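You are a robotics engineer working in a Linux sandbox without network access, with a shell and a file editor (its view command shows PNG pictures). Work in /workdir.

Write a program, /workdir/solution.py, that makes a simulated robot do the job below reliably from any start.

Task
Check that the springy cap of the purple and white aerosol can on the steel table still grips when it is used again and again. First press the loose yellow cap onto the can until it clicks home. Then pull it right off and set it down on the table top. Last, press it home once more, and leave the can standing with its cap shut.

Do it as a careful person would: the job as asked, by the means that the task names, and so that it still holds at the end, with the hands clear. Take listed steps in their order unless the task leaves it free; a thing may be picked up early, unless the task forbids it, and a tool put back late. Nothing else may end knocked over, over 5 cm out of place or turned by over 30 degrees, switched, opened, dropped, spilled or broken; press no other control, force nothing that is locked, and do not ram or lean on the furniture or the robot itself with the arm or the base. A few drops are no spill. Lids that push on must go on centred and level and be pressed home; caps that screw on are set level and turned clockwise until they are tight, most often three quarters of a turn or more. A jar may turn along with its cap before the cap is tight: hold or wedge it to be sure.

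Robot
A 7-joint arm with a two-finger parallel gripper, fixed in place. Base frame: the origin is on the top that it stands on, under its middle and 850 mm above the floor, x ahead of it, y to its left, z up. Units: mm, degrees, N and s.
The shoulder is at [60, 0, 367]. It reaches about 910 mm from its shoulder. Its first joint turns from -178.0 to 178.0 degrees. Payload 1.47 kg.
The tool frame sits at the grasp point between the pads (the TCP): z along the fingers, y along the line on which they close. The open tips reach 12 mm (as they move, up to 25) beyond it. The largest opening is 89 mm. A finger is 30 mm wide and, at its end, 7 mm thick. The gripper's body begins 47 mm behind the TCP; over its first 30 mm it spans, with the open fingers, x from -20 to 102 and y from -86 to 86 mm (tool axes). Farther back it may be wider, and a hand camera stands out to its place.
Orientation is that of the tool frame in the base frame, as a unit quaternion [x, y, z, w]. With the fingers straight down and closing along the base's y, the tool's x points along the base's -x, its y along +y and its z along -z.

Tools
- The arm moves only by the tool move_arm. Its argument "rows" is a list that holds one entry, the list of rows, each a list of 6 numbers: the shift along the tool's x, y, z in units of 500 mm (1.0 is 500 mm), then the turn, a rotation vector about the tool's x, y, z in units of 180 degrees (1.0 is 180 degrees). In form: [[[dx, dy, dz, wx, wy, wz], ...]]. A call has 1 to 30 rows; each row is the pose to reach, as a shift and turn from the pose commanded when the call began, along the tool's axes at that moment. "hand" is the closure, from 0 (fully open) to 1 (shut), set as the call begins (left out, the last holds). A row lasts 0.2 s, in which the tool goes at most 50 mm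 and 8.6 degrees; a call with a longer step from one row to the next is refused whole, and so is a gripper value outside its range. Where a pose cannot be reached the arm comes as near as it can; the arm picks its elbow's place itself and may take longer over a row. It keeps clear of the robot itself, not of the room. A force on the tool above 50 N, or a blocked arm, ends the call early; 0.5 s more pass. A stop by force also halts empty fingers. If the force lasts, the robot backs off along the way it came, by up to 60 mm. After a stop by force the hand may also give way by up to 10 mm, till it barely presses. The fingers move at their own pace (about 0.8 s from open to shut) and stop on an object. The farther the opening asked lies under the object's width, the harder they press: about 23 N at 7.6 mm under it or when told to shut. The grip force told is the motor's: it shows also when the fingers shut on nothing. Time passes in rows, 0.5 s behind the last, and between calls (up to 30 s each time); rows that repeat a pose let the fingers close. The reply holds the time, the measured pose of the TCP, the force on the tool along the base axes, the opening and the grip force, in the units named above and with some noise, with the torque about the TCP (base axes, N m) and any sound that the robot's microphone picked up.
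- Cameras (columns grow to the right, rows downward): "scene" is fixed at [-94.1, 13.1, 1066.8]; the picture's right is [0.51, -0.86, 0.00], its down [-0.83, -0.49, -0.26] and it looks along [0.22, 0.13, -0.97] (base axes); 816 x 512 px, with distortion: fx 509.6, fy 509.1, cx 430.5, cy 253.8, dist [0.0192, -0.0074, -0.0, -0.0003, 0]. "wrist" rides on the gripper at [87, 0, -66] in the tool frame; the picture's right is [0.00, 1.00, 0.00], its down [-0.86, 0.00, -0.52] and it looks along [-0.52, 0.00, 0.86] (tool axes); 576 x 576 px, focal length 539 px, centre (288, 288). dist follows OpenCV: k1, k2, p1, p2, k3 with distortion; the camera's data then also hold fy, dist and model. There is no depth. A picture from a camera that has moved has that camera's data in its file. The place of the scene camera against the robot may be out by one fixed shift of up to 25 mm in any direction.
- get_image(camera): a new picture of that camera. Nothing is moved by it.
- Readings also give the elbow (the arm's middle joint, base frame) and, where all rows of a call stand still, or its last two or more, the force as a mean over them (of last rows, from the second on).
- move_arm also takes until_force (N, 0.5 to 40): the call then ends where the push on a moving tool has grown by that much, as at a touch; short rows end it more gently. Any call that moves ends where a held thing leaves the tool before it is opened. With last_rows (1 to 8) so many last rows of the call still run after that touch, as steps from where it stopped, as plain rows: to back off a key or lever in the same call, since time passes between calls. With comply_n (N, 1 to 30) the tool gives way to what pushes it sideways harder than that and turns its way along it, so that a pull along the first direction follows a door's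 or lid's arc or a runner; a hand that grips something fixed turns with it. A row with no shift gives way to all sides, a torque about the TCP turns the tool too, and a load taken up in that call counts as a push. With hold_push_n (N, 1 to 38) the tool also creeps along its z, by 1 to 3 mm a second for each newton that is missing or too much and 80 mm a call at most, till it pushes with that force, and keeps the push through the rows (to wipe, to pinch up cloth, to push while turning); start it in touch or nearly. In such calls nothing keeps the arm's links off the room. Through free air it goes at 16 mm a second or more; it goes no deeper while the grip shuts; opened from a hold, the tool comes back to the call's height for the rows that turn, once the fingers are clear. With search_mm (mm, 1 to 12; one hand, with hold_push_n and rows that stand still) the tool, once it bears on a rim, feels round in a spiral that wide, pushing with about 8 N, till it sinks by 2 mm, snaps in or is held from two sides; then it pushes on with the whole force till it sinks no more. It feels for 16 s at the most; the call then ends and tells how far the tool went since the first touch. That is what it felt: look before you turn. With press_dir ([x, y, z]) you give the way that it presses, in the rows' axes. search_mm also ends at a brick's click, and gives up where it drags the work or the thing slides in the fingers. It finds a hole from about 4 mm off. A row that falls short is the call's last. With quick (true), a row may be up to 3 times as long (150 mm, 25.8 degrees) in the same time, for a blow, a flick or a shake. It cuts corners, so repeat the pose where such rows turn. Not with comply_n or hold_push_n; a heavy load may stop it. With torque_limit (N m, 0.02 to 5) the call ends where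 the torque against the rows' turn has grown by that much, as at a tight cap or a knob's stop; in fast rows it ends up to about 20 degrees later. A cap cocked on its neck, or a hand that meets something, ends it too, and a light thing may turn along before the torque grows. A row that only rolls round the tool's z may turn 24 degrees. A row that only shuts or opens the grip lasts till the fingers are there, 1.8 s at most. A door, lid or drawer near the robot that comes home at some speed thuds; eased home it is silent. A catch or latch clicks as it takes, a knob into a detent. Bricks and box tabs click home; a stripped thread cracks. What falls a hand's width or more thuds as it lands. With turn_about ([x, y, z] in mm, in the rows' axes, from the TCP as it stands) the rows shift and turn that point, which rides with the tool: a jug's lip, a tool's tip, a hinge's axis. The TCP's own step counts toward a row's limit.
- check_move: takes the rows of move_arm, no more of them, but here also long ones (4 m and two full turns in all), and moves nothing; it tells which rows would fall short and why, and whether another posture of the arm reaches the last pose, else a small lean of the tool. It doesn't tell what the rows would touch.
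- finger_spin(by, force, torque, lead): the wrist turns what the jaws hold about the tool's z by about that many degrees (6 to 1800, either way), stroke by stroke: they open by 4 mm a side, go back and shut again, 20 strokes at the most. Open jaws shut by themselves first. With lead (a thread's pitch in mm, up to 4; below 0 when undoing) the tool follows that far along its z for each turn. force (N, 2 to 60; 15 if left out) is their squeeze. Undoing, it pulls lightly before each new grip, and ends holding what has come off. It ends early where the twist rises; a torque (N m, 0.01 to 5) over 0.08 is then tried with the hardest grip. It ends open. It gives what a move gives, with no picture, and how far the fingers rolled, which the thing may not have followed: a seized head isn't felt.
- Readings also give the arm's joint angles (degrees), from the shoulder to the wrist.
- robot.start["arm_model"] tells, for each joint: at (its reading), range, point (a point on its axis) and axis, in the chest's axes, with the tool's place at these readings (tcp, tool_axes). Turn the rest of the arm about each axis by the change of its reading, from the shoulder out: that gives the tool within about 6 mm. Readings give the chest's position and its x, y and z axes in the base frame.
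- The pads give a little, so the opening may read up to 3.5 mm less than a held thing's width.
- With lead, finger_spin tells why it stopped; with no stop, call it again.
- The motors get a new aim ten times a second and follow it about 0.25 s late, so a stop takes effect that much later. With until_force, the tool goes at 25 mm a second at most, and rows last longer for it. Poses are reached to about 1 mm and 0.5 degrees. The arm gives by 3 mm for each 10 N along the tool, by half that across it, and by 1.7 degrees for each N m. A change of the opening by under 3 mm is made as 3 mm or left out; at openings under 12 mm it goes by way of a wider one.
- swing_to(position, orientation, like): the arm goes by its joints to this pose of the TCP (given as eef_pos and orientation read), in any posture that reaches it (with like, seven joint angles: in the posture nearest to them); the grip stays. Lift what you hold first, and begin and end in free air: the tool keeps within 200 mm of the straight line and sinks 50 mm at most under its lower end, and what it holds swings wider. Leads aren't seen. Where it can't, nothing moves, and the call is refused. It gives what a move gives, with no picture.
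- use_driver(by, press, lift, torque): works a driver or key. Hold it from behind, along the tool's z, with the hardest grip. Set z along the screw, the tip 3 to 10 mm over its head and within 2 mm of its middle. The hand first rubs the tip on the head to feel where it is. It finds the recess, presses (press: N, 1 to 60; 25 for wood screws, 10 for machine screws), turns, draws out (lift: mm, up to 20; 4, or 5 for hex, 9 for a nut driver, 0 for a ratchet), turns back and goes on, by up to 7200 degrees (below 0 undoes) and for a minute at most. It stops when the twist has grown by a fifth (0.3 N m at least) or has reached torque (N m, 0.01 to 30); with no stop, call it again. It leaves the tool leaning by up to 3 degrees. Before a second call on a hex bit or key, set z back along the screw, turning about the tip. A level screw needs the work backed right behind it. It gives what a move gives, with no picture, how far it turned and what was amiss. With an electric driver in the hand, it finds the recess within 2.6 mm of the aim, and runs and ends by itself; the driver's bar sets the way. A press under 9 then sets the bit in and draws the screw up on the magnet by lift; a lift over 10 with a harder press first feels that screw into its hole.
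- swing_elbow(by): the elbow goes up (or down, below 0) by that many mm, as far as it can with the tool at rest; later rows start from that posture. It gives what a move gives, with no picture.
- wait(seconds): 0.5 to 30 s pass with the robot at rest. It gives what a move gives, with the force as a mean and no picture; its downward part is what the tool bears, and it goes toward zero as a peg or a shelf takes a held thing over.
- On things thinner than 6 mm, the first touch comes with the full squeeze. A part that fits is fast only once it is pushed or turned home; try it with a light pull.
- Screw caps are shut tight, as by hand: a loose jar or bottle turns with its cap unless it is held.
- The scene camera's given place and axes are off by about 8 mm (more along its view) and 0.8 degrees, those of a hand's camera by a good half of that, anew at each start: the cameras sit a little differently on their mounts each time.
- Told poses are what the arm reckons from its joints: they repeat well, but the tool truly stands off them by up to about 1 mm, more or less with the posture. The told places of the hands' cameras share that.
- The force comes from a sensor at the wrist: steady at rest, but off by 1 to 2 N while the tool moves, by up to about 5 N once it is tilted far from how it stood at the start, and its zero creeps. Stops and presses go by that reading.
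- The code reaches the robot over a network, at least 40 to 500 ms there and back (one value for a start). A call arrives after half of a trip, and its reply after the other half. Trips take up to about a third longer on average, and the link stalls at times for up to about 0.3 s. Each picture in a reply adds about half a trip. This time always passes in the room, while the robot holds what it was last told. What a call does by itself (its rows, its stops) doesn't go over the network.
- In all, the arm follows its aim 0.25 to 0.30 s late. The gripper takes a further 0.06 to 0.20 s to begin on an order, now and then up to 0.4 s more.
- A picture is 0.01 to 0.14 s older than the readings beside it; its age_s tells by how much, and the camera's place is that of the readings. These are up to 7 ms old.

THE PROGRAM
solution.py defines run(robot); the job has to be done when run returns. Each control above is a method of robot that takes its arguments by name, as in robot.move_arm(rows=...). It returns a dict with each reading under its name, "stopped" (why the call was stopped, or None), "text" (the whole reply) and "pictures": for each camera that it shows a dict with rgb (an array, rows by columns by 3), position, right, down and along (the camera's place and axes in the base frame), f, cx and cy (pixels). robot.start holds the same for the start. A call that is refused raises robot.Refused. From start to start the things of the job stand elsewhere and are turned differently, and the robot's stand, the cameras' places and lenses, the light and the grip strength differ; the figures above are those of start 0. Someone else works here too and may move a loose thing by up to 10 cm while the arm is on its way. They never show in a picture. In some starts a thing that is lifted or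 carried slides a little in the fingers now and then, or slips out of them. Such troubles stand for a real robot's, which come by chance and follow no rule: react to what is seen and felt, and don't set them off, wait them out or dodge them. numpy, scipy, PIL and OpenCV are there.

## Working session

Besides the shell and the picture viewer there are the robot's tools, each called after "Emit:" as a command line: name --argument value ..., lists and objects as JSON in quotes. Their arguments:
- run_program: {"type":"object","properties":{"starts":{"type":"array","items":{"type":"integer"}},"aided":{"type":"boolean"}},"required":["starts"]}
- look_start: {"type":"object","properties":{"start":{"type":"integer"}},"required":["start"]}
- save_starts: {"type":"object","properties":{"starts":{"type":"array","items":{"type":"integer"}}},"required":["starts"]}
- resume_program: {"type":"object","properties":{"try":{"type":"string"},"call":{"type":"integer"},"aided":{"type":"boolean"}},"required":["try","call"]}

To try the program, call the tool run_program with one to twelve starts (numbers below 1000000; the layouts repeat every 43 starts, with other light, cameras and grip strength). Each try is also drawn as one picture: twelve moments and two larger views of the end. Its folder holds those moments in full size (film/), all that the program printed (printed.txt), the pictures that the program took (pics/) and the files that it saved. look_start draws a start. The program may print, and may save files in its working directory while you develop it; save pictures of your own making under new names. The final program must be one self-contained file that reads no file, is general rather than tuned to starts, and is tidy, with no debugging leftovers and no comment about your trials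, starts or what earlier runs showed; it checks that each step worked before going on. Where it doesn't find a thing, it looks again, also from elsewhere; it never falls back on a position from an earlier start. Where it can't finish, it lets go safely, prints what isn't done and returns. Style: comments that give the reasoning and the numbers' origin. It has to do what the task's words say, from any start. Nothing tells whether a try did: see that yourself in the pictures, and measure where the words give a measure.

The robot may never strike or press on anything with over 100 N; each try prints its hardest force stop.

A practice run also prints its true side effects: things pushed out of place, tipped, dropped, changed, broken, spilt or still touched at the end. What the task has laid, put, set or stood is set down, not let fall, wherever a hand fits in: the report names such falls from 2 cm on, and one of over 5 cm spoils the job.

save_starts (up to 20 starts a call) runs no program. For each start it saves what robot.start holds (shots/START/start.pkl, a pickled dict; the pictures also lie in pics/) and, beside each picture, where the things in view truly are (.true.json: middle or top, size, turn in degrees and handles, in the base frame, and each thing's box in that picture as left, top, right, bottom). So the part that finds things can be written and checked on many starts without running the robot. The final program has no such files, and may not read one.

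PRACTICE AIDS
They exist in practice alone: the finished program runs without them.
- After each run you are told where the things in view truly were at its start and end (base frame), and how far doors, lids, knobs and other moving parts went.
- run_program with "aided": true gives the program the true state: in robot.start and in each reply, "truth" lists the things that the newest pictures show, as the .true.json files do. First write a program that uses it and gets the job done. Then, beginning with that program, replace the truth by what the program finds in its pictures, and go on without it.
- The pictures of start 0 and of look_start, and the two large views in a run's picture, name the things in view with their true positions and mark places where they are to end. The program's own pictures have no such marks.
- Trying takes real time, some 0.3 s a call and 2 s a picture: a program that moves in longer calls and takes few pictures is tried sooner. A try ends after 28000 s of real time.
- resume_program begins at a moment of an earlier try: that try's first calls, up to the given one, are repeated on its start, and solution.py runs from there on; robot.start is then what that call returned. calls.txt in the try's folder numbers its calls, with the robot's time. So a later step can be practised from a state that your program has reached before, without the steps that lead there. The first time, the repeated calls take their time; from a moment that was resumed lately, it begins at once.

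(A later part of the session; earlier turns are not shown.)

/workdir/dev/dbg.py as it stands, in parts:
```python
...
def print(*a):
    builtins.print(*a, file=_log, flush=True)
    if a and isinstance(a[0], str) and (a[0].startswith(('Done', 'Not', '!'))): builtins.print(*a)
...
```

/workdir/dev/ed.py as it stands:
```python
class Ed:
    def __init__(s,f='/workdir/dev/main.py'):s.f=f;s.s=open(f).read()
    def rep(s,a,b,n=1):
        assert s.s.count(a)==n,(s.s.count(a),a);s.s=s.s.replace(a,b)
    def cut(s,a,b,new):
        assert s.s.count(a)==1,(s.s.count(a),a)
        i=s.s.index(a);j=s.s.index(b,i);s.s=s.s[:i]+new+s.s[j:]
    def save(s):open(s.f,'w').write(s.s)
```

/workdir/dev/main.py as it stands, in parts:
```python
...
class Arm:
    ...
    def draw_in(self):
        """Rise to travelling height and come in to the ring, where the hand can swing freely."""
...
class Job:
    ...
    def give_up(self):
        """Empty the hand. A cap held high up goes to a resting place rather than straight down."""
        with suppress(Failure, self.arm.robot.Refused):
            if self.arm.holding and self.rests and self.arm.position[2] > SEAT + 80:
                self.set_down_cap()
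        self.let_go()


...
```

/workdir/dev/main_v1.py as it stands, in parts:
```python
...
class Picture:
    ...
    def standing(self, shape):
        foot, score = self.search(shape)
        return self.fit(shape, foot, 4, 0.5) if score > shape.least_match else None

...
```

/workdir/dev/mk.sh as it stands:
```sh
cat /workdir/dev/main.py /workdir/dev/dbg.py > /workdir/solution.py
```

Emit:
run_program --starts '[62,63,64,65,66,67,68,69,70,71,72,73]' --aided true

```text
start 62: the program ran to its end; ended at 212 s after 112 calls; force stops 0; side effects: none; picture: runs/083_start62/film.png
truly, at the start (base frame, mm): aerosol can middle [230.0, 190.0, 115.0], turned -138.0 degrees; white hand towel middle [240.0, 393.0, 272.0], its own corners [[175.0, 456.0, 73.0], [312.0, 332.0, 75.0], [316.0, 331.0, 106.0], [182.0, 464.0, 107.0]], 5% lying open; lid middle [127.0, 269.0, 30.0], turned -45.0 degrees; nail brush middle [247.0, 318.0, 15.0], turned -45.0 degrees
truly, at the end (base frame, mm): aerosol can middle [229.0, 186.0, 115.0], turned -138.0 degrees; lid middle [229.0, 186.0, 230.0], turned 68.0 degrees; white hand towel middle [240.0, 393.0, 272.0], its own corners [[175.0, 456.0, 73.0], [312.0, 332.0, 75.0], [316.0, 331.0, 106.0], [182.0, 464.0, 107.0]], 5% lying open; nail brush middle [247.0, 318.0, 15.0], turned -45.0 degrees; lever of the door to the golf den middle [531.0, -42.0, 92.0], turned to -0.0 degrees (shut 0.0, open 40.0)
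truly, parts that move: lever of the door to the golf den turns from 0 (shut) to 40 (open) degrees: -0 at the start, -0 to -0 on the way, -0 at the end
Done: the cap clicked home, came off, was set down and clicked home again.

start 63: the program ran to its end; ended at 220 s after 130 calls; force stops 0; side effects: none; picture: runs/083_start63/film.png
truly, at the start (base frame, mm): aerosol can middle [419.0, 216.0, 115.0], turned 119.0 degrees; lever of the door to the golf den middle [531.0, -42.0, 92.0], turned to -0.0 degrees (shut 0.0, open 40.0); white hand towel middle [241.0, 393.0, 272.0], its own corners [[176.0, 456.0, 73.0], [313.0, 331.0, 75.0], [317.0, 331.0, 107.0], [183.0, 464.0, 107.0]], 5% lying open
truly, at the end (base frame, mm): aerosol can middle [415.0, 211.0, 115.0], turned 117.0 degrees; lid middle [415.0, 211.0, 230.0], turned 85.0 degrees; white hand towel middle [241.0, 393.0, 272.0], its own corners [[176.0, 456.0, 73.0], [313.0, 331.0, 75.0], [317.0, 331.0, 107.0], [183.0, 464.0, 107.0]], 5% lying open; nail brush middle [247.0, 318.0, 15.0], turned -45.0 degrees; lever of the door to the golf den middle [531.0, -42.0, 92.0], turned to -0.0 degrees (shut 0.0, open 40.0)
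truly, parts that move: lever of the door to the golf den turns from 0 (shut) to 40 (open) degrees: -0 at the start, -0 to -0 on the way, -0 at the end
Done: the cap clicked home, came off, was set down and clicked home again.

start 64: the program ran to its end; ended at 207 s after 100 calls; force stops 0; side effects: none; picture: runs/083_start64/film.png
truly, at the start (base frame, mm): aerosol can middle [67.0, -222.0, 115.0], turned -57.0 degrees; steel side table top [83.0, -158.0, 0.0], turned -135.0 degrees; white hand towel middle [322.0, -311.0, 272.0], its own corners [[386.0, -245.0, 73.0], [262.0, -383.0, 75.0], [261.0, -387.0, 106.0], [393.0, -252.0, 108.0]], 5% lying open; lever of the door to the golf den middle [-113.0, -602.0, 92.0], turned to -0.0 degrees (shut 0.0, open 40.0); nail brush middle [248.0, -318.0, 15.0], turned -135.0 degrees; lid middle [198.0, -198.0, 30.0], turned -135.0 degrees
truly, at the end (base frame, mm): aerosol can middle [65.0, -220.0, 115.0], turned -54.0 degrees; steel side table top [83.0, -158.0, 0.0], turned -135.0 degrees; lid middle [65.0, -220.0, 230.0], turned -146.0 degrees; white hand towel middle [322.0, -311.0, 272.0], its own corners [[386.0, -245.0, 73.0], [262.0, -383.0, 75.0], [261.0, -387.0, 106.0], [393.0, -252.0, 108.0]], 5% lying open; nail brush middle [248.0, -318.0, 15.0], turned -135.0 degrees
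truly, parts that move: lever of the door to the golf den turns from 0 (shut) to 40 (open) degrees: -0 at the start, -0 to -0 on the way, -0 at the end; paper roll of the paper towel holder turns from 0 (shut) to 360 (open) degrees: 0 at the start, 0 to 0 on the way, 0 at the end
Done: the cap clicked home, came off, was set down and clicked home again.

start 65: the program ran to its end; ended at 222 s after 131 calls; force stops 0; side effects: none; picture: runs/083_start65/film.png
truly, at the start (base frame, mm): aerosol can middle [277.0, -102.0, 115.0], turned -126.0 degrees; white hand towel middle [398.0, 108.0, 272.0], its own corners [[397.0, 198.0, 73.0], [406.0, 13.0, 75.0], [408.0, 10.0, 107.0], [407.0, 198.0, 107.0]], 5% lying open; lever of the door to the golf den middle [296.0, -405.0, 92.0], turned to -0.0 degrees (shut 0.0, open 40.0)
truly, at the end (base frame, mm): aerosol can middle [278.0, -102.0, 115.0], turned -128.0 degrees; lid middle [278.0, -102.0, 230.0], turned -28.0 degrees; white hand towel middle [398.0, 108.0, 272.0], its own corners [[396.0, 199.0, 73.0], [406.0, 14.0, 75.0], [408.0, 11.0, 106.0], [407.0, 200.0, 108.0]], 5% lying open; nail brush middle [350.0, 50.0, 15.0], turned -90.0 degrees; lever of the door to the golf den middle [296.0, -405.0, 92.0], turned to -0.0 degrees (shut 0.0, open 40.0)
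truly, parts that move: lever of the door to the golf den turns from 0 (shut) to 40 (open) degrees: -0 at the start, -0 to -0 on the way, -0 at the end
Done: the cap clicked home, came off, was set down and clicked home again.

start 66: the program ran to its end; ended at 174 s after 94 calls; force stops 0; side effects: none; picture: runs/083_start66/film.png
truly, at the start (base frame, mm): aerosol can middle [28.0, -225.0, 115.0], turned -126.0 degrees; steel side table top [83.0, -158.0, 0.0], turned -135.0 degrees; white hand towel middle [322.0, -311.0, 272.0], its own corners [[386.0, -247.0, 73.0], [261.0, -384.0, 75.0], [260.0, -387.0, 106.0], [393.0, -253.0, 107.0]], 5% lying open; lever of the door to the golf den middle [-113.0, -602.0, 92.0], turned to -0.0 degrees (shut 0.0, open 40.0)
truly, at the end (base frame, mm): aerosol can middle [28.0, -226.0, 115.0], turned -125.0 degrees; steel side table top [83.0, -158.0, 0.0], turned -135.0 degrees; lid middle [28.0, -226.0, 230.0], turned 171.0 degrees; white hand towel middle [322.0, -311.0, 272.0], its own corners [[386.0, -247.0, 73.0], [261.0, -384.0, 75.0], [260.0, -387.0, 106.0], [393.0, -253.0, 107.0]], 5% lying open; nail brush middle [247.0, -318.0, 15.0], turned -135.0 degrees
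truly, parts that move: lever of the door to the golf den turns from 0 (shut) to 40 (open) degrees: -0 at the start, -0 to -0 on the way, -0 at the end
Done: the cap clicked home, came off, was set down and clicked home again.

start 67: the program ran to its end; ended at 186 s after 108 calls; force stops 0; side effects: none; picture: runs/083_start67/film.png
truly, at the start (base frame, mm): aerosol can middle [52.0, -185.0, 115.0], turned -105.0 degrees; white hand towel middle [322.0, -311.0, 272.0], its own corners [[385.0, -247.0, 73.0], [261.0, -383.0, 75.0], [260.0, -387.0, 106.0], [393.0, -253.0, 107.0]], 5% lying open; lid middle [198.0, -198.0, 30.0], turned -135.0 degrees; nail brush middle [248.0, -318.0, 15.0], turned -135.0 degrees
truly, at the end (base frame, mm): aerosol can middle [54.0, -185.0, 115.0], turned -109.0 degrees; lid middle [54.0, -185.0, 230.0], turned -114.0 degrees; white hand towel middle [322.0, -311.0, 272.0], its own corners [[385.0, -247.0, 73.0], [261.0, -383.0, 75.0], [260.0, -387.0, 106.0], [393.0, -253.0, 107.0]], 5% lying open
Done: the cap clicked home, came off, was set down and clicked home again.

start 68: the program ran to its end; ended at 187 s after 90 calls; force stops 0; side effects: none; picture: runs/083_start68/film.png
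truly, at the start (base frame, mm): aerosol can middle [254.0, -84.0, 115.0], turned -121.0 degrees; steel side table top [170.0, 47.0, 0.0], turned -90.0 degrees; white hand towel middle [448.0, 107.0, 272.0], its own corners [[447.0, 198.0, 73.0], [456.0, 13.0, 75.0], [458.0, 10.0, 107.0], [457.0, 198.0, 107.0]], 5% lying open; lid middle [280.0, 100.0, 30.0], turned -90.0 degrees; nail brush middle [400.0, 50.0, 15.0], turned -90.0 degrees
truly, at the end (base frame, mm): aerosol can middle [255.0, -82.0, 115.0], turned -121.0 degrees; steel side table top [170.0, 47.0, 0.0], turned -90.0 degrees; lid middle [255.0, -82.0, 230.0], turned 150.0 degrees; white hand towel middle [448.0, 107.0, 272.0], its own corners [[447.0, 198.0, 73.0], [456.0, 13.0, 75.0], [458.0, 10.0, 107.0], [457.0, 198.0, 107.0]], 5% lying open; nail brush middle [400.0, 50.0, 15.0], turned -90.0 degrees; lever of the door to the golf den middle [345.0, -405.0, 92.0], turned to -0.0 degrees (shut 0.0, open 40.0)
truly, parts that move: lever of the door to the golf den turns from 0 (shut) to 40 (open) degrees: -0 at the start, -0 to -0 on the way, -0 at the end
Done: the cap clicked home, came off, was set down and clicked home again.

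start 69: the program ran to its end; ended at 222 s after 141 calls; force stops 0; side effects: none; picture: runs/083_start69/film.png
truly, at the start (base frame, mm): aerosol can middle [348.0, 204.0, 115.0], turned -36.0 degrees; white hand towel middle [275.0, 358.0, 272.0], its own corners [[209.0, 421.0, 73.0], [347.0, 297.0, 74.0], [351.0, 297.0, 106.0], [217.0, 429.0, 108.0]], 5% lying open; lid middle [163.0, 233.0, 30.0], turned -45.0 degrees; nail brush middle [283.0, 283.0, 15.0], turned -45.0 degrees
truly, at the end (base frame, mm): aerosol can middle [348.0, 205.0, 115.0], turned -33.0 degrees; lid middle [348.0, 205.0, 230.0], turned 139.0 degrees; white hand towel middle [275.0, 358.0, 272.0], its own corners [[209.0, 421.0, 73.0], [347.0, 297.0, 74.0], [351.0, 296.0, 106.0], [217.0, 428.0, 107.0]], 5% lying open; nail brush middle [283.0, 283.0, 15.0], turned -45.0 degrees; lever of the door to the golf den middle [566.0, -77.0, 92.0], turned to -0.0 degrees (shut 0.0, open 40.0)
truly, parts that move: lever of the door to the golf den turns from 0 (shut) to 40 (open) degrees: -0 at the start, -0 to -0 on the way, -0 at the end
Done: the cap clicked home, came off, was set down and clicked home again.

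start 70: the program ran to its end; ended at 251 s after 150 calls; force stops 0; side effects: none; picture: runs/083_start70/film.png
truly, at the start (base frame, mm): aerosol can middle [393.0, 232.0, 115.0], turned 107.0 degrees; white hand towel middle [275.0, 358.0, 272.0], its own corners [[209.0, 421.0, 73.0], [348.0, 298.0, 75.0], [352.0, 298.0, 106.0], [216.0, 429.0, 108.0]], 5% lying open; lid middle [163.0, 233.0, 30.0], turned -45.0 degrees; nail brush middle [283.0, 283.0, 15.0], turned -45.0 degrees
truly, at the end (base frame, mm): aerosol can middle [392.0, 231.0, 115.0], turned 107.0 degrees; lid middle [392.0, 231.0, 230.0], turned 143.0 degrees; white hand towel middle [275.0, 358.0, 272.0], its own corners [[210.0, 421.0, 73.0], [348.0, 298.0, 75.0], [352.0, 297.0, 106.0], [217.0, 428.0, 108.0]], 5% lying open; nail brush middle [283.0, 283.0, 15.0], turned -45.0 degrees; lever of the door to the golf den middle [566.0, -77.0, 92.0], turned to -0.0 degrees (shut 0.0, open 40.0)
truly, parts that move: lever of the door to the golf den turns from 0 (shut) to 40 (open) degrees: -0 at the start, -0 to -0 on the way, -0 at the end
Done: the cap clicked home, came off, was set down and clicked home again.

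start 71: the program ran to its end; ended at 172 s after 113 calls; force stops 0; side effects: none; picture: runs/083_start71/film.png
truly, at the start (base frame, mm): aerosol can middle [286.0, 162.0, 115.0], turned -105.0 degrees; lever of the door to the golf den middle [496.0, -7.0, 92.0], turned to -0.0 degrees (shut 0.0, open 40.0)
truly, at the end (base frame, mm): aerosol can middle [285.0, 162.0, 115.0], turned -103.0 degrees; lid middle [285.0, 162.0, 230.0], turned 75.0 degrees; white hand towel middle [205.0, 428.0, 272.0], its own corners [[140.0, 492.0, 73.0], [277.0, 367.0, 75.0], [281.0, 366.0, 107.0], [147.0, 499.0, 107.0]], 5% lying open; lever of the door to the golf den middle [496.0, -7.0, 92.0], turned to -0.0 degrees (shut 0.0, open 40.0); nail brush middle [212.0, 354.0, 15.0], turned -45.0 degrees
truly, parts that move: lever of the door to the golf den turns from 0 (shut) to 40 (open) degrees: -0 at the start, -0 to -0 on the way, -0 at the end
Done: the cap clicked home, came off, was set down and clicked home again.

start 72: the program ran to its end; ended at 206 s after 122 calls; force stops 0; side effects: none; picture: runs/083_start72/film.png
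truly, at the start (base frame, mm): aerosol can middle [155.0, -191.0, 115.0], turned 35.0 degrees; steel side table top [170.0, -53.0, 0.0], turned -90.0 degrees; white hand towel middle [448.0, 7.0, 272.0], its own corners [[447.0, 98.0, 73.0], [456.0, -87.0, 75.0], [458.0, -90.0, 107.0], [457.0, 98.0, 107.0]], 5% lying open; nail brush middle [400.0, -50.0, 15.0], turned -90.0 degrees; lid middle [280.0, 0.0, 30.0], turned -90.0 degrees
truly, at the end (base frame, mm): aerosol can middle [159.0, -190.0, 115.0], turned 34.0 degrees; steel side table top [170.0, -53.0, 0.0], turned -90.0 degrees; lid middle [159.0, -190.0, 230.0], turned -157.0 degrees; white hand towel middle [448.0, 7.0, 272.0], its own corners [[447.0, 98.0, 73.0], [456.0, -87.0, 75.0], [458.0, -90.0, 107.0], [457.0, 98.0, 107.0]], 5% lying open; nail brush middle [400.0, -50.0, 15.0], turned -90.0 degrees
Done: the cap clicked home, came off, was set down and clicked home again.

start 73: the program ran to its end; ended at 793 s after 384 calls; force stops 0; side effects: none; picture: runs/083_start73/film.png
truly, at the start (base frame, mm): aerosol can middle [338.0, -132.0, 115.0], turned -146.0 degrees; white hand towel middle [398.0, 107.0, 272.0], its own corners [[397.0, 198.0, 73.0], [406.0, 13.0, 75.0], [408.0, 10.0, 107.0], [407.0, 198.0, 107.0]], 5% lying open
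truly, at the end (base frame, mm): aerosol can middle [339.0, -133.0, 115.0], turned -150.0 degrees; lid middle [339.0, -133.0, 230.0], turned 143.0 degrees; white hand towel middle [398.0, 109.0, 272.0], its own corners [[387.0, 195.0, 67.0], [405.0, 8.0, 74.0], [404.0, 21.0, 106.0], [401.0, 209.0, 116.0]], 5% lying open; nail brush middle [353.0, 50.0, 15.0], turned -87.0 degrees; lever of the door to the golf den middle [295.0, -405.0, 92.0], turned to -0.0 degrees (shut 0.0, open 40.0)
truly, parts that move: lever of the door to the golf den turns from 0 (shut) to 40 (open) degrees: -0 at the start, -0 to -0 on the way, -0 at the end; cold lever of the sink tap turns from 0 (shut) to 80 (open) degrees: 0 at the start, 0 to 0 on the way, 0 at the end
Done: the cap clicked home, came off, was set down and clicked home again.
```

```bash
cd /workdir/dev; sed -i 's/out.append(l\[:100\])/out.append("Done" if l.startswith("Done") else l[:160])/; s/\[:600\])$/.replace("pull_along_plate","rub")[:1100])/' brief.py; python3 brief.py 083; ls ../runs | tail -3
```

```text
083_start62 t 212 pics 16 1:F 23:PRESS+ 55:pop@rub3 85:PRESS+ Done
083_start63 t 220 pics 19 1:F 5:F 24:PRESS+ 57:pop@rub2 79:LOST@press_cap/go_over/draw_in 100:PRESS+ Done
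083_start64 t 207 pics 17 1:F 6:CHE 25:PRESS+ 46:pop@rub3 51:CHE ^ ^ 84:PRESS+ Done
083_start65 t 222 pics 16 1:F ^ ^ 9:F 28:PRESS+ 68:pop@rub3 96:PRESS+ Done
083_start66 t 174 pics 16 1:F 6:CHE 25:PRESS+ 44:pop@rub2 59:CHE 78:PRESS+ Done
083_start67 t 186 pics 17 1:F 5:F 9:CHE 20:REF 27:PRESS+ 51:pop@rub2 66:CHE 85:PRESS+ Done 106:STOP@draw_in
083_start68 t 187 pics 15 1:F 21:PRESS+ 43:pop@rub2 71:PRESS+ Done
083_start69 t 222 pics 18 1:F 5:F 26:PRESS+ 70:pop@rub2 100:PRESS+ Done
083_start70 t 251 pics 17 1:F 15:LOST@press_cap/go_over/swing_to 24:PRESS+ 79:pop@rub3 109:PRESS+ Done
083_start71 t 172 pics 16 1:F 11:LOST@press_cap/pick_cap/grasp_cap/take_cap/grip 22:PRESS+ 54:pop@rub2 84:PRESS+ Done
083_start72 t 206 pics 16 1:F ^ ^ 27:PRESS+ 62:pop@rub3 92:PRESS+ Done
083_start73 t 793 pics 46 1:F 4:F 23:PRESS+ 66:pop@rub1 72:thud@go_over[232, 103, 271] 72:LOST@put_cap_on_table/set_down_cap/lower_cap/go_over 77:F 96:TIP 116:TIP 133:LOST@put_cap_on_table/pick_cap/set_down_cap/lower_cap 135:TIP 152:thud@lower_cap[242, 103, 179] 152:LOST@put_cap_on_table/pick_cap/set_down_cap/lower_cap 154:TIP 170:TIP 190:TIP 210:TIP 228:thud@lower_cap[241, 104, 177] 228:LOST@put_cap_on_table/pick_cap/set_down_cap/lower_cap 230:TIP 250:TIP 262:LOST@put_cap_on_table/pick_cap/grasp_cap/take_cap 265:F 282:thud@lower_cap[242, 103, 211] 282:LOST@put_cap_on_table/pick_cap/set_down_cap/lower_cap 284:TIP 303:STOP@put_cap_on_table/pick_cap/set_down_cap 304:TIP 342:PRESS+ Done
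083_start71
083_start72
083_start73
```

View /workdir/runs/083_start73/film.png

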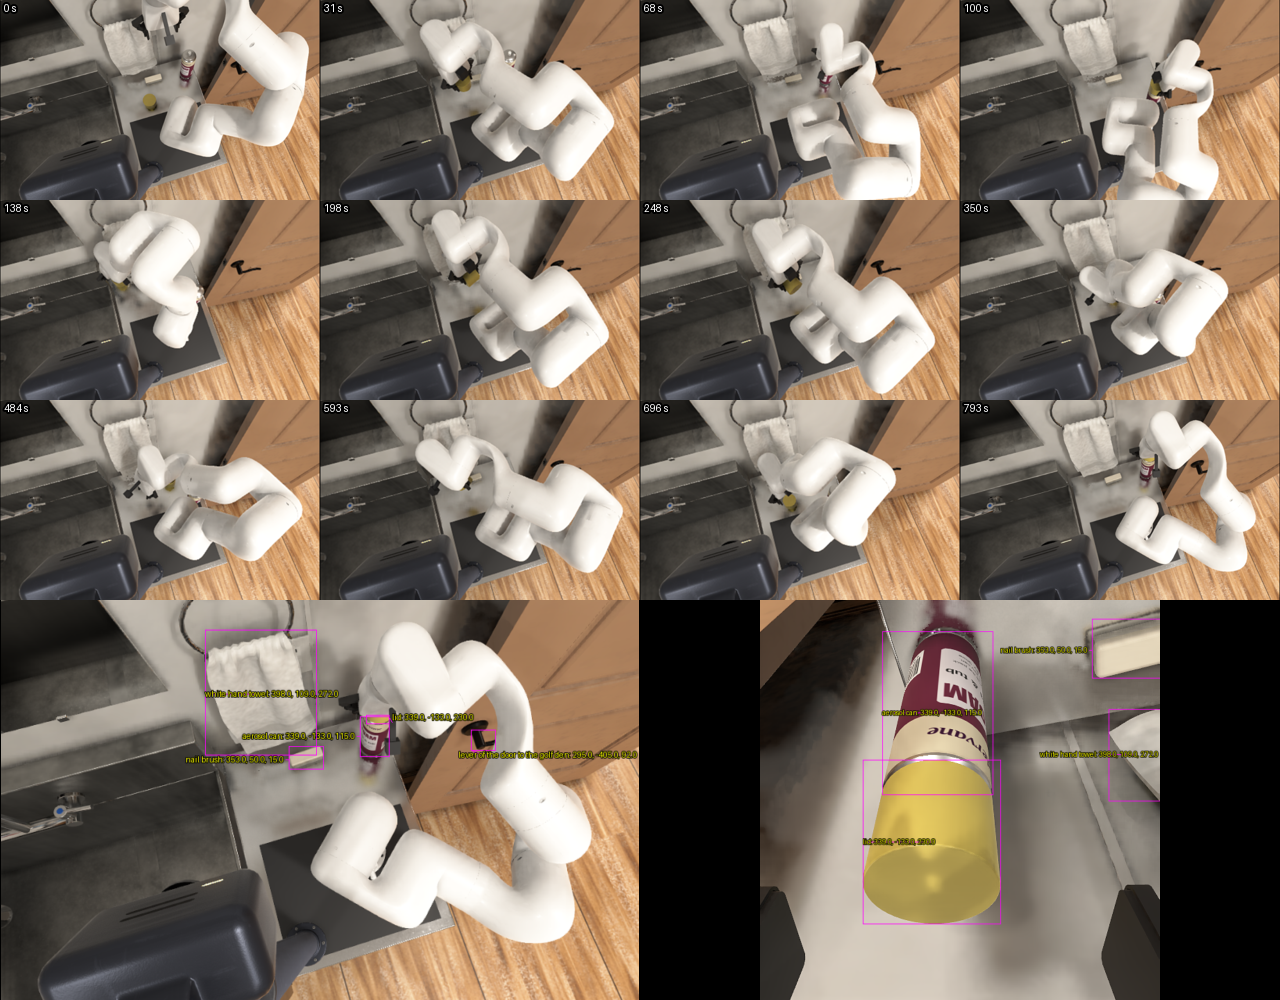

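```bash
cd /workdir/dev; tail -7 ../runs/083_start67/log.txt | cut -c1-220; echo; tail -3 ../runs/083_start73/log.txt | cut -c1-200; echo; awk '/^120 /,/^156 /' ../runs/083_start73/log.txt | sed 's#put_cap_on_table/##; s#pick_cap/##' | cut -c1-215
```

```text
105 return_can/over_shut_can PIC wrist [('aer', [54.0, -185.0, 115.0], 0), ('lid', [54.0, -185.0, 230.0], 0)]
     can [  59.3 -184.6    4.5] [-0.2 -0.6] sup [0.  0.4 0.8 0.4 1.  1.  0.8 1. ]
     seated [  58.7 -185.7  202.3] [-0.2 -1.2] sup [0.6 0.9 1.  1. ]
Done: the cap clicked home, came off, was set down and clicked home again.
106 t184 draw_in [  56.5 -186.2  297.6] F [-0.5  0.3  0.9] w 88.7 g 0.1  stopped in row 1: the arm was blocked (arm near the robot's body 
107 t185 draw_in/swing_elbow [  56.7 -185.3  296.8] F [-0.2 -0.1  0.4] w 88.7 g 0.0   
108 t186 draw_in [  56.2 -186.8  320.5] F [-0.2 -0.2  0.3] w 88.7 g 0.0   

     seated [ 336.  -135.7  204.5] [-0.9  0.3] sup [0.5 1.  1.  1. ]
Done: the cap clicked home, came off, was set down and clicked home again.
384 t793 draw_in [ 284.3 -110.   320.1] F [-1.  -0.3  0.8] w 88.4 g 0.0   

120 t227 grasp_cap/go_over/swing_to [223.4  76.5 319.9] F [-0.4 -0.1  0.1] w 88.8 g 0.0 [ 24 -51   0 156   0  86   0]  
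122 t229 grasp_cap/go_over [245.9  87.3 269.7] F [-0.3 -0.3  0.2] w 88.8 g 0.0 [ 24 -41   1 160   0  74  -1]  
123 t235 grasp_cap [245.9  87.6 139.9] F [-0.6 -0.3  0.1] w 88.8 g 0.1   
124 grasp_cap/note PIC wrist [('aer', [169.0, -110.0, 115.0], 0), ('lid', [249.0, 87.0, 33.0], 90)]
     can None
     cap [278.  102.1  37.6] [-52.4 -23.1] sup [1.  1.  0.2 0.9]
125 t238 grasp_cap/take_cap [256.6  92.3  95.7] F [-0.1 -0.1 -0.2] w 88.8 g 0.0   
126 t242 grasp_cap/take_cap [255.8  92.5  38.7] F [-0.5 -0.3 -0.2] w 88.8 g 0.1   
127 t244 grasp_cap/take_cap/grip [255.9  92.7  39. ] F [-0.2 -0.6  0.7] w 61.2 g 4.5   
128 t245 grasp_cap/take_cap [255.4  92.2  83.8] F [-0.6 -0.6  0. ] w 61.2 g 4.4   
129 t248 set_down_cap/lower_cap/go_over/draw_in [223.3  77.  320. ] F [-0.7 -0.4  0. ] w 60.8 g 4.9 [ 24 -51   1 156   1  86  -1]  
130 t250 set_down_cap/lower_cap/go_over/swing_to [244.  104.6 320. ] F [-0.3 -0.5  0. ] w 60.8 g 4.5 [ 42 -53   0 159 -12  78 -70]  
132 t252 set_down_cap/lower_cap/go_over [242.4 103.  269.5] F [-0.2 -0.3  0.2] w 60.8 g 4.3 [ 42 -52  -1 167 -13  70 -68]  
133 t259 set_down_cap/lower_cap [242.4 103.7 111.2] F [-0.4 -0.9  0.1] w 58.8 g 0.0  stopped in row 8: the held thing left the tool; the commanded po 
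134 t261 set_down_cap/lower_cap/grip [242.5 103.7 111.2] F [-0.6 -0.9  0.2] w 54.8 g 0.1   
135 t263 set_down_cap/grip [242.5 103.7 111.1] F [-0.5 -0.9  0.2] w 88.8 g 0.1   
136 t266 set_down_cap [242.1 103.7 154.1] F [-0.2 -0.2 -0.2] w 88.8 g 0.0   
137 set_down_cap/note PIC wrist [('aer', [169.0, -110.0, 115.0], 0), ('lid', [307.0, -40.0, 32.0], 90)]
     can None
     cap [320.6 -64.4  38. ] [-31.4  47.9] sup [1.  0.9 0.8 1. ]
138 t268 grasp_cap/go_over/draw_in [242.3 103.9 320. ] F [-0.2 -0.4  0.1] w 88.8 g 0.1 [ 43 -54  -1 159 -12  79 -69]  
139 t272 grasp_cap/go_over/swing_to [250.  -31.1 319.8] F [-0.4 -0.4  0.2] w 88.8 g 0.1 [ -9 -52  -8 157   3  83  45]  
141 t274 grasp_cap/go_over [304.1 -38.6 270.1] F [-0.5 -0.5  0.4] w 88.8 g 0.1 [ -8 -35  -8 156   4  67  44]  
142 t280 grasp_cap [303.6 -39.4 140. ] F [-0.5 -0.8  0.2] w 88.8 g 0.1   
143 grasp_cap/note PIC wrist [('lid', [307.0, -40.0, 32.0], 90)]
     can None
     cap [326.4 -66.7  36.7] [-31.4  47.9] sup [0.5 0.9 0.8 1. ]
144 t283 grasp_cap/take_cap [313.6 -46.   95.1] F [ 0.  -0.8 -0.1] w 88.8 g 0.0   
145 t286 grasp_cap/take_cap [313.3 -47.1  38.9] F [-0.4 -0.2  0.3] w 88.8 g 0.0   
146 t288 grasp_cap/take_cap/grip [313.3 -47.1  39.2] F [-0.4 -0.2  1.1] w 61.2 g 5.3   
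147 t290 grasp_cap/take_cap [312.7 -45.8  82.8] F [-0.5 -0.1  0. ] w 61.2 g 5.6   
148 t293 set_down_cap/lower_cap/go_over/draw_in [250.  -35.2 320.9] F [-0.5 -0.5  0. ] w 61.2 g 5.6 [ -8 -52  -9 157   1  83  45]  
149 t296 set_down_cap/lower_cap/go_over/swing_to [244.4 104.7 319.8] F [-0.2 -0.2  0.2] w 61.2 g 4.8 [ 42 -54   0 159 -12  78 -70]  
151 t298 set_down_cap/lower_cap/go_over [241.5 102.7 270. ] F [-0.3 -0.2 -0.1] w 60.8 g 4.8 [ 42 -53   0 167 -13  70 -68]  
152 t302 set_down_cap/lower_cap [242.2 103.3 178.9] F [-0.5 -0.1  0. ] w 58.8 g 0.1  stopped in row 5: the held thing left the tool; the commanded po ['heard: thud']
153 t304 set_down_cap/lower_cap/grip [241.9 103.4 178.6] F [-0.5 -0.4 -0.1] w 54.8 g 0.0   
154 t306 set_down_cap/grip [241.9 103.4 178.6] F [-0.5 -0.4 -0. ] w 88.8 g 0.1   
155 t309 set_down_cap [242.  104.1 223.9] F [0.  0.1 0.1] w 88.8 g 0.0   
156 set_down_cap/note PIC wrist [('aer', [169.0, -110.0, 115.0], 0), ('lid', [249.0, 124.0, 33.0], 89)]
```

```bash
cd /workdir/dev; awk '/^215 /,/^232 /; /^270 /,/^306 /' ../runs/083_start73/log.txt | sed 's#put_cap_on_table/##; s#pick_cap/##' | cut -c1-200
```

```text
(no output)
```

```bash
cd /workdir/dev; awk '$1+0>=30 && $1+0<=107' ../runs/082_start55/log.txt | sed 's#pull_cap/##' | cut -c1-150 | awk 'NR%2==1 || /stop|heard|PIC/' | head -60
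```

```text
30 over_shut_can PIC wrist [('aer', [366.0, -81.0, 115.0], 0), ('lid', [366.0, -81.0, 230.0], 0)]
32 t58 grip_can [362.7 -76.5 233.2] F [ 0.4 -0.2  0.4] w 88.4 g 0.0   
35 t63 lift_can [362.5 -76.2 243.4] F [ 0.3 -0.3 -4.6] w 64.7 g 25.5   
37 t65 carry_can [356.4 -75.3 243.5] F [ 0.5 -0.5 -4.5] w 64.7 g 25.2   
39 t67 carry_can [342.8 -71.1 243.5] F [ 0.6 -0.2 -4.7] w 64.4 g 25.7   
41 t69 carry_can [328.8 -68.1 243.3] F [ 0.6 -0.1 -4.8] w 64.4 g 25.5   
43 t71 carry_can [315.7 -65.2 243.3] F [ 0.6 -0.2 -4.8] w 64.4 g 25.2   
45 t73 carry_can [301.5 -60.7 242.8] F [-0.3 -0.2 -4.6] w 64.4 g 25.2   
47 t75 carry_can [289.2 -60.2 243.4] F [-1.  -1.3 -2.6] w 65.3 g 0.1   
49 t78 stand_can [290.2 -60.8 245.4] F [-0.3 -0.5 -0.8] w 65.3 g 25.8  stopped in row 6: the force on the tool changed by as much as wa 
51 t82 release [289.5 -60.5 294.7] F [ 0.1 -0.3  0.5] w 88.8 g 0.1   
52 over_shut_can PIC wrist [('aer', [291.0, -64.0, 115.0], 0), ('lid', [291.0, -64.0, 230.0], 0)]
53 t84 grip_can [290.5 -58.8 295.2] F [ 0.1 -0.1  0.5] w 88.8 g 0.1   
55 t90 grip_can/grip [289.7 -58.  233.3] F [-0.1 -0.6  1.1] w 64.4 g 23.9   
57 t93 carry_can [289.2 -60.  243.1] F [ 0.2  0.  -4.7] w 64.4 g 24.2   
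59 t95 carry_can [276.3 -66.3 243.5] F [ 0.5 -0.1 -4.7] w 64.4 g 24.2   
61 t98 carry_can [264.1 -73.6 242. ] F [-0.2  0.  -5.3] w 64.4 g 24.5   
63 t100 carry_can [251.9 -80.1 243. ] F [ 0.3 -0.1 -4.6] w 64.4 g 24.2   
65 t102 carry_can [239.  -85.  242.2] F [ 0.2  0.3 -4.1] w 64.4 g 24.0   
67 t105 carry_can [226.2 -92.4 242. ] F [ 0.4  0.5 -4.5] w 64.4 g 24.0   
69 t108 stand_can [222.1 -94.9 244.5] F [-0.5  0.3 -1.6] w 65.3 g 24.9  stopped in row 5: the force on the tool changed by as much as wa 
71 t111 release [221.6 -94.7 294.8] F [0.  0.  0.4] w 88.8 g 0.1   
72 over_shut_can PIC wrist [('aer', [213.0, -97.0, 115.0], 0), ('lid', [213.0, -97.0, 230.0], 0)]
73 t113 grip_can [219.6 -99.6 294.4] F [0.  0.2 0.6] w 88.8 g 0.0   
75 t119 grip_can/grip [219.4 -99.2 234.1] F [-0.3  0.4  1.4] w 64.7 g 24.6   
77 t122 carry_can [220.2 -94.4 243.3] F [-0.1  0.1 -4.4] w 64.7 g 24.7   
79 t125 carry_can [ 208.2 -101.   244.1] F [ 0.5  0.2 -4.5] w 64.7 g 24.4   
81 t127 carry_can [ 196.3 -108.4  244. ] F [ 0.4  0.  -4.5] w 64.4 g 24.5   
83 t130 carry_can [ 183.7 -113.7  242.8] F [ 0.3  0.  -4.9] w 64.4 g 24.5   
85 t134 pull_along_plate/stand_can [ 176.8 -116.7  234.7] F [ 0.2 -0.3 -4.5] w 64.4 g 24.1  stopped in row 7: the force on the tool changed by as much
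87 t138 pull_along_plate [ 172.  -116.7  251.5] F [ 0.2 -0.  -4.5] w 65.3 g 25.3   
89 t142 stand_can [ 177.7 -118.5  241.1] F [ 0.   0.4 -1.7] w 65.3 g 25.5  stopped in row 5: the force on the tool changed by as much as wa 
91 t145 release [ 177.3 -117.7  295. ] F [0.1 0.  0. ] w 88.8 g 0.1   
92 over_shut_can PIC wrist [('aer', [177.0, -110.0, 115.0], 0), ('lid', [177.0, -110.0, 230.0], 0)]
93 t147 grip_can [ 175.  -116.2  294.5] F [0.1 0.  0.2] w 88.8 g 0.0   
95 t153 grip_can/grip [ 174.8 -115.7  234.3] F [ 0.5 -0.3  1.2] w 64.4 g 24.4   
97 t157 carry_can [ 177.6 -117.1  243.4] F [ 0.5 -0.3 -5. ] w 64.4 g 24.6   
98 t159 pull_along_plate/stand_can [ 177.3 -116.9  234.3] F [ 0.7  0.  -3.1] w 64.4 g 24.4  stopped in row 7: the force on the tool changed by as much
99 t161 pull_along_plate [ 176.7 -116.8  238.3] F [ 0.2  0.  -4.8] w 64.4 g 24.1   
101 t165 pull_along_plate [ 178.  -117.9  238.5] F [ 0.2 -0.2 -4.4] w 64.4 g 24.5   
103 t170 pull_along_plate [ 175.8 -116.8  237.7] F [ 0.4 -0.4 -4.7] w 64.4 g 24.4   
105 t174 pull_along_plate [ 173.3 -116.3  237.6] F [ 0.1 -0.1 -4.7] w 64.4 g 24.5   
106 t178 pull_along_plate [ 164.6 -117.   251.9] F [ 0.1 -0.1  0.2] w 64.4 g 24.8   ['heard: pop']
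107 t180 pull_cap [ 164.7 -116.5  304.8] F [ 0.2 -0.3  0. ] w 64.4 g 17.2   
```

```bash
cd /workdir/dev; python3 - <<'E'
from ed import Ed
e=Ed()
e.rep("# The label's top edge fixes the height, so it has to show, and so has a third of all 8 runs.",
      "# The label's top edge fixes the height, so it must show, as must a third of the 8 runs in all.")
e.rep("# Its mirror image blurs the distance, so the fit also begins one capture range to each side.",
      "# Its mirror image blurs the distance, so fits also begin nearer and farther, by twice their reach.")
e.rep('''        """Pull the cap until it is heard to pop, lift it clear, and see that the can has stayed standing."""
        arm = self.arm
        for _ in range(10):''','''        """Pull the cap until it is heard to pop, lift it clear, and see that the can has stayed standing.

        Whenever the can slides down in the fingers, it is stood where it is and gripped anew.
        """
        arm = self.arm
        for _ in range(15):''')
e.rep('''        arm, (home, bearing) = self.arm, self.route[0]
        for _ in range(8):''','''        arm, (home, bearing) = self.arm, self.route[0]
        for _ in range(15):''')
e.cut('''    try:
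        while steps:''','''    job.arm.draw_in()''','''    for number, (_, step) in enumerate(steps):
        try:
            step()
        except (Failure, robot.Refused) as reason:
            print(f"Not done: {'; '.join(name for name, _ in steps[number:])} ({reason}).")
            job.give_up()
            break
    else:
        print("Done: the cap clicked home, came off, was set down and clicked home again.")
''')
e.save()
E
awk 'length>120{print FNR": "length}' main.py; grep -n -i -E "start|trial|\btr(y|ies|ied)\b|debug|earlier|\btruth|open\(" main.py; tail -24 main.py
python3 - <<'E'
import ast,re
s=open('/workdir/dev/main.py').read();t=ast.parse(s)
names=[n.name for n in ast.walk(t) if isinstance(n,(ast.FunctionDef,ast.ClassDef))]+[x.id for n in t.body if isinstance(n,ast.Assign) for x in n.targets if isinstance(x,ast.Name)]
print('unused:',[n for n in names if len(re.findall(r'\b%s\b'%n,s))<2])
E
cd ..; sh dev/mk.sh
```

```text
485:        self.state = robot.start
486:        self.model = robot.start["arm_model"]
487:        self.chest = np.array(robot.start["chest position"], float)
1164:        try:
        with suppress(Failure, self.arm.robot.Refused):
            if self.arm.holding and self.rests and self.arm.position[2] > SEAT + 80:
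                self.set_down_cap()
        self.let_go()


def run(robot):
    job = Job(robot)
    steps = [("find the can and its cap", job.survey),
             ("press the cap home", job.press_cap),
             ("pull the cap off", job.pull_cap),
             ("set the cap down", job.put_cap_on_table),
             ("press the cap home again", job.press_cap),
             ("leave the can shut in its place", job.return_can)]
    for number, (_, step) in enumerate(steps):
        try:
            step()
        except (Failure, robot.Refused) as reason:
            print(f"Not done: {'; '.join(name for name, _ in steps[number:])} ({reason}).")
            job.give_up()
            break
    else:
        print("Done: the cap clicked home, came off, was set down and clicked home again.")
    job.arm.draw_in()
unused: []
```

Emit:
resume_program --try "runs/078_start12" --call 101 --aided true

```text
start 12: the program ran to its end; ended at 313 s after 79 calls; force stops 0; side effects: tile foam can was pushed out of place; picture: runs/084_start12/film.png
truly, at the start (base frame, mm): aerosol can middle [366.0, -81.0, 115.0], turned 130.0 degrees; white hand towel middle [398.0, 108.0, 272.0], its own corners [[397.0, 198.0, 73.0], [406.0, 13.0, 75.0], [408.0, 10.0, 107.0], [407.0, 198.0, 107.0]], 5% lying open; lever of the door to the golf den middle [296.0, -405.0, 92.0], turned to -0.0 degrees (shut 0.0, open 40.0); nail brush middle [350.0, 50.0, 15.0], turned -90.0 degrees
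truly, at the end (base frame, mm): aerosol can middle [217.0, 194.0, 115.0], turned -65.0 degrees; steel side table top [120.0, 47.0, 0.0], turned -90.0 degrees; lid middle [193.0, -137.0, 30.0], turned 134.0 degrees; white hand towel middle [398.0, 108.0, 272.0], its own corners [[397.0, 198.0, 73.0], [406.0, 13.0, 75.0], [408.0, 10.0, 107.0], [407.0, 198.0, 107.0]], 5% lying open; lever of the door to the golf den middle [296.0, -405.0, 92.0], turned to -0.0 degrees (shut 0.0, open 40.0); nail brush middle [350.0, 50.0, 15.0], turned -90.0 degrees
truly, parts that move: lever of the door to the golf den turns from 0 (shut) to 40 (open) degrees: -0 at the start, -0 to -0 on the way, -0 at the end
Not done: press the cap home; pull the cap off; set the cap down; press the cap home again; leave the can shut in its place (the can cannot be found).
```

```bash
cd /workdir/dev; cut -c1-200 ../runs/084_start12/log.txt | sed 's#press_cap/##' | head -64
```

```text
1 survey/find PIC scene [('aer', [189.0, -131.0, 115.0], 0), ('lid', [189.0, -131.0, 230.0], 0)]
2 t190 survey/find/draw_in [ 189.2 -139.1  320.2] F [0.  0.1 0.4] w 88.8 g 0.1   
3 t194 survey/find/swing_to [271.6 -38.1 319.8] F [0.2 0.3 0. ] w 88.8 g 0.1 [  3 -54   0 159 -12  77 -75]  
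4 survey/find/note PIC wrist [('aer', [189.0, -131.0, 115.0], 0), ('lid', [189.0, -131.0, 230.0], 0)]
     can [ 190.3 -128.3    3.4] [-0.  -0.2] sup [0.4 0.9 0.8 1.  0.7 0.4 0.9 0.9]
     seated [ 191.1 -126.9  205.1] [-0.7 -1.2] sup [0.9 0.7 0.6 0.6]
     cap [ 191.1 -126.9  205.1] [-0.7 -1.2] sup [0.9 0.7 0.6 0.6]
5 t198 pick_cap/grasp_cap/go_over/swing_to [ 188.8 -125.9  320.3] F [ 0.2  0.4 -0.2] w 88.8 g 0.1 [ -9 -58 -27 155 -18  91  24]  
7 t200 pick_cap/grasp_cap/go_over [ 191.  -127.1  294.6] F [0.3 0.2 0.1] w 88.8 g 0.1 [ -9 -56 -29 158 -20  87  24]  
8 t201 pick_cap/grasp_cap [ 190.9 -126.9  294.8] F [0.3 0.2 0.1] w 88.8 g 0.0   
9 pick_cap/grasp_cap/note PIC wrist [('aer', [189.0, -131.0, 115.0], 0), ('lid', [189.0, -131.0, 230.0], 0)]
     can [ 190.3 -132.     6. ] [ 0.  -0.4] sup [0.  0.9 0.8 0.6 1.  0.4 0.4 0.9]
     seated [ 190.7 -133.3  205. ] [ 0.3 -0.4] sup [0.2 1.  0.9 1. ]
     cap [ 190.7 -133.3  205. ] [ 0.3 -0.4] sup [0.2 1.  0.9 1. ]
10 t204 pick_cap/grasp_cap/take_cap [ 190.9 -134.1  294.9] F [0.1 0.2 0.1] w 88.8 g 0.0   
11 t208 pick_cap/grasp_cap/take_cap [ 190.7 -133.3  233.7] F [0.1 0.4 0.1] w 88.8 g 0.0   
12 t210 pick_cap/grasp_cap/take_cap/grip [ 190.8 -133.   233.9] F [0.5 0.9 0.5] w 65.1 g 15.6   
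13 t212 pick_cap/grasp_cap/take_cap [ 190.2 -133.4  277.4] F [ 0.1  1.2 -5.3] w 65.1 g 15.7   
15 t214 go_over [ 200.9 -143.1  304.9] F [ 0.1  0.4 -4.8] w 65.1 g 15.5 [ -8 -53 -31 155 -20  86  24]  
16 line_up PIC wrist [('aer', [200.0, -141.0, 186.0], 1), ('lid', [199.0, -142.0, 301.0], 1)]
     held [ 201.1 -144.1  277.1] [-0.6 -0.5] sup [1.  0.7 0.  0.7]
     can None
17 line_up/find PIC scene [('aer', [201.0, -141.0, 186.0], 1), ('lid', [199.0, -142.0, 301.0], 1)]
18 t217 line_up/find/draw_in [ 201.3 -143.4  319.6] F [ 0.3  0.5 -5. ] w 65.1 g 15.5   
19 t220 line_up/find/swing_to [ 221.7 -141.   319.8] F [ 0.2  0.2 -4.7] w 65.1 g 15.1 [ -8 -56 -16 158 -24  83 -61]  
20 line_up/find/note PIC wrist [('aer', [220.0, -142.0, 201.0], 1), ('lid', [221.0, -143.0, 316.0], 1)]
     can None
21 line_up/find PIC scene [('aer', [220.0, -142.0, 201.0], 1), ('lid', [221.0, -143.0, 316.0], 1)]
22 t223 line_up/find/swing_to [ 235.3 -124.4  319.8] F [ 0.2 -0.1 -4.9] w 65.1 g 15.8 [ -8 -55 -12 159 -21  81 -64]  
23 line_up/find/note PIC wrist [('aer', [233.0, -126.0, 201.0], 1), ('lid', [234.0, -127.0, 316.0], 1)]
     can None
24 line_up/find PIC scene [('aer', [234.0, -126.0, 201.0], 1), ('lid', [234.0, -127.0, 316.0], 1)]
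25 t226 line_up/find/swing_to [ 222.3 -141.3  319.5] F [ 0.5 -0.2 -5. ] w 65.1 g 14.8 [ -8 -56 -16 158 -24  82 -61]  
26 line_up/find/note PIC wrist [('aer', [221.0, -141.0, 201.0], 1), ('lid', [221.0, -143.0, 316.0], 1)]
     can None
27 line_up/find PIC scene [('aer', [221.0, -141.0, 201.0], 1), ('lid', [221.0, -143.0, 316.0], 1)]
28 t230 line_up/find/swing_to [264.8 -66.1 319.5] F [ 0.3 -0.1 -4.8] w 64.9 g 15.4 [ -4 -54  -1 159 -13  78 -74]  
29 line_up/find/note PIC wrist [('aer', [265.0, -65.0, 201.0], 2), ('lid', [264.0, -69.0, 316.0], 2)]
     can None
30 line_up/find PIC scene [('aer', [265.0, -65.0, 201.0], 2), ('lid', [264.0, -69.0, 316.0], 2)]
31 t233 line_up/find/swing_to [ 154.3 -193.6  320.1] F [ 0.5  0.2 -4.7] w 64.9 g 14.2 [ -9 -63 -30 157 -36  92 -46]  
32 line_up/find/note PIC wrist [('aer', [152.0, -195.0, 201.0], 0), ('lid', [153.0, -194.0, 316.0], 0)]
     can None
33 line_up/find PIC scene [('aer', [152.0, -195.0, 201.0], 0), ('lid', [153.0, -194.0, 316.0], 0)]
34 t237 line_up/find/swing_to [273.9  19.3 319.9] F [ 0.4  0.1 -4.4] w 64.5 g 13.6 [ 18 -54  -1 159 -12  78 -74]  
35 line_up/find/note PIC wrist [('aer', [275.0, 19.0, 201.0], 1), ('lid', [274.0, 16.0, 316.0], 1)]
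     can None
36 line_up/find PIC scene [('aer', [275.0, 19.0, 201.0], 1), ('lid', [274.0, 16.0, 316.0], 1)]
37 t241 line_up/find/swing_to [  71.  -214.6  319.8] F [ 0.3  0.1 -4.8] w 64.5 g 13.9 [-10 -77 -40 154 -45 108 -31]  
38 line_up/find/note PIC wrist [('aer', [70.0, -215.0, 201.0], 1), ('lid', [69.0, -215.0, 316.0], 1)]
     can None
39 line_up/find PIC scene [('aer', [71.0, -215.0, 201.0], 1), ('lid', [69.0, -215.0, 316.0], 1)]
40 t244 line_up/find/swing_to [ 106.3 -210.   319.8] F [ 0.2  0.2 -4.9] w 64.5 g 13.7 [ -9 -71 -37 155 -42 101 -37]  
41 line_up/find/note PIC wrist [('aer', [106.0, -210.0, 201.0], 1), ('lid', [104.0, -211.0, 316.0], 1)]
     can None
42 line_up/find PIC scene [('aer', [106.0, -210.0, 201.0], 1), ('lid', [104.0, -211.0, 316.0], 1)]
43 t248 line_up/find/swing_to [249.  101.2 319.7] F [ 0.3  0.1 -4.8] w 64.5 g 14.2 [ 41 -54   0 159 -12  78 -74]  
44 line_up/find/note PIC wrist [('aer', [251.0, 102.0, 200.0], 1), ('lid', [251.0, 100.0, 315.0], 1)]
     can None
45 line_up/find PIC scene [('aer', [251.0, 102.0, 200.0], 1), ('lid', [251.0, 99.0, 315.0], 1)]
46 t253 line_up/find/swing_to [ -13.7 -201.9  320.2] F [ 0.3  0.2 -4.8] w 64.5 g 13.5 [-11 -95 -42 151 -51 128 -14]  
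47 line_up/find/note PIC wrist [('aer', [-16.0, -202.0, 200.0], 0), ('lid', [-15.0, -202.0, 315.0], 0)]
     can None
48 line_up/find PIC scene [('aer', [-16.0, -202.0, 200.0], 0), ('lid', [-15.0, -202.0, 315.0], 0)]
```

View /workdir/runs/084_start12/film.png

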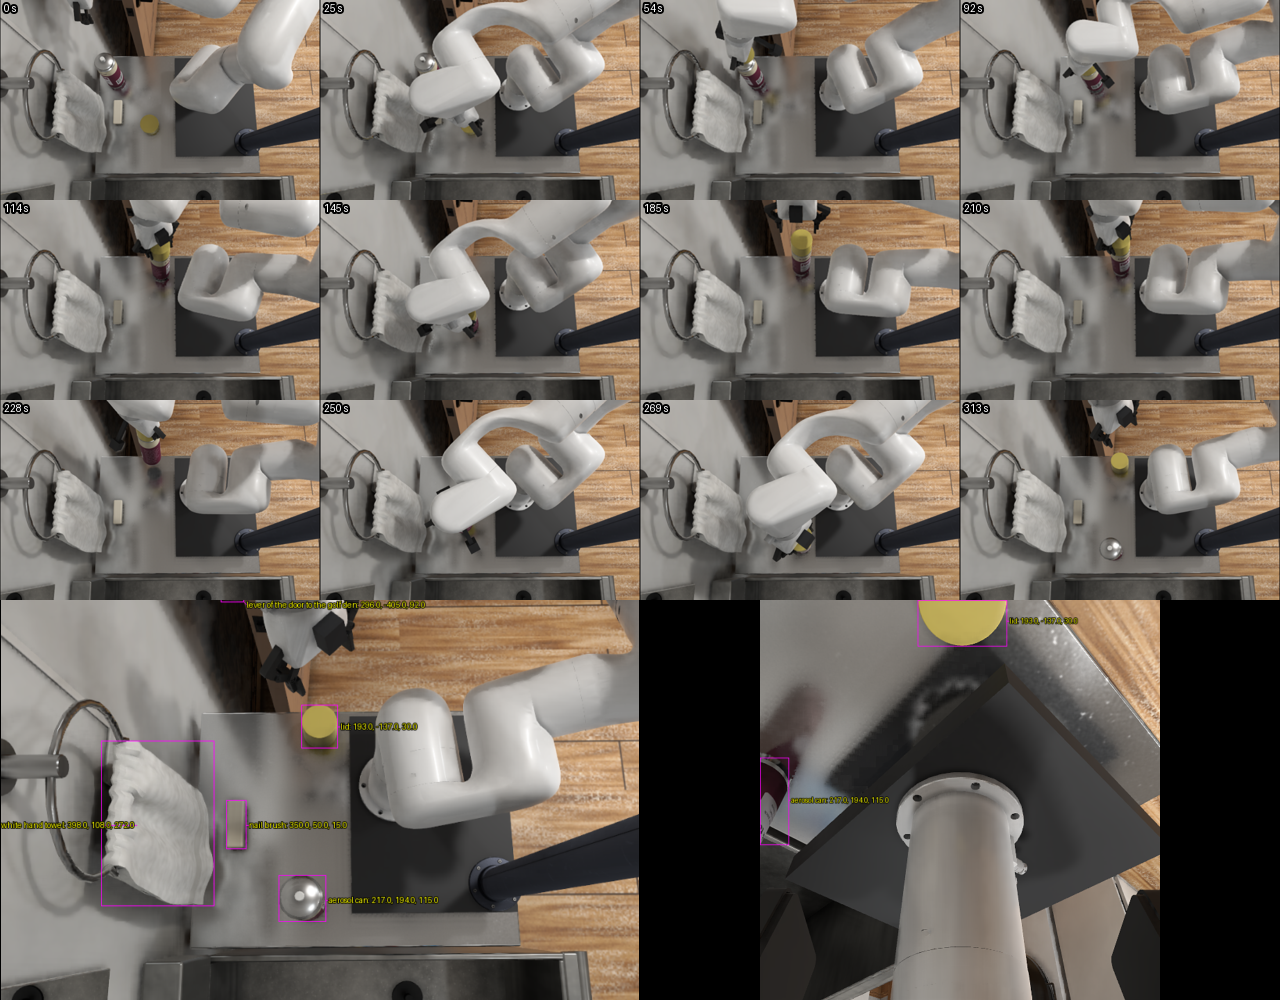

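```bash
cd /workdir; cp dev/main.py dev/main_v7.py; cp dev/main.py solution.py; python3 -c "import solution; print('ok')"; rm -rf __pycache__; md5sum solution.py; wc -l solution.py
```

```text
ok
ede8b9b68096f0c75e52e9a3376f70d2  solution.py
1172 solution.py
```

Emit:
run_program --starts '[39]'

```text
start 39: the simulator could not run this start; take another
```

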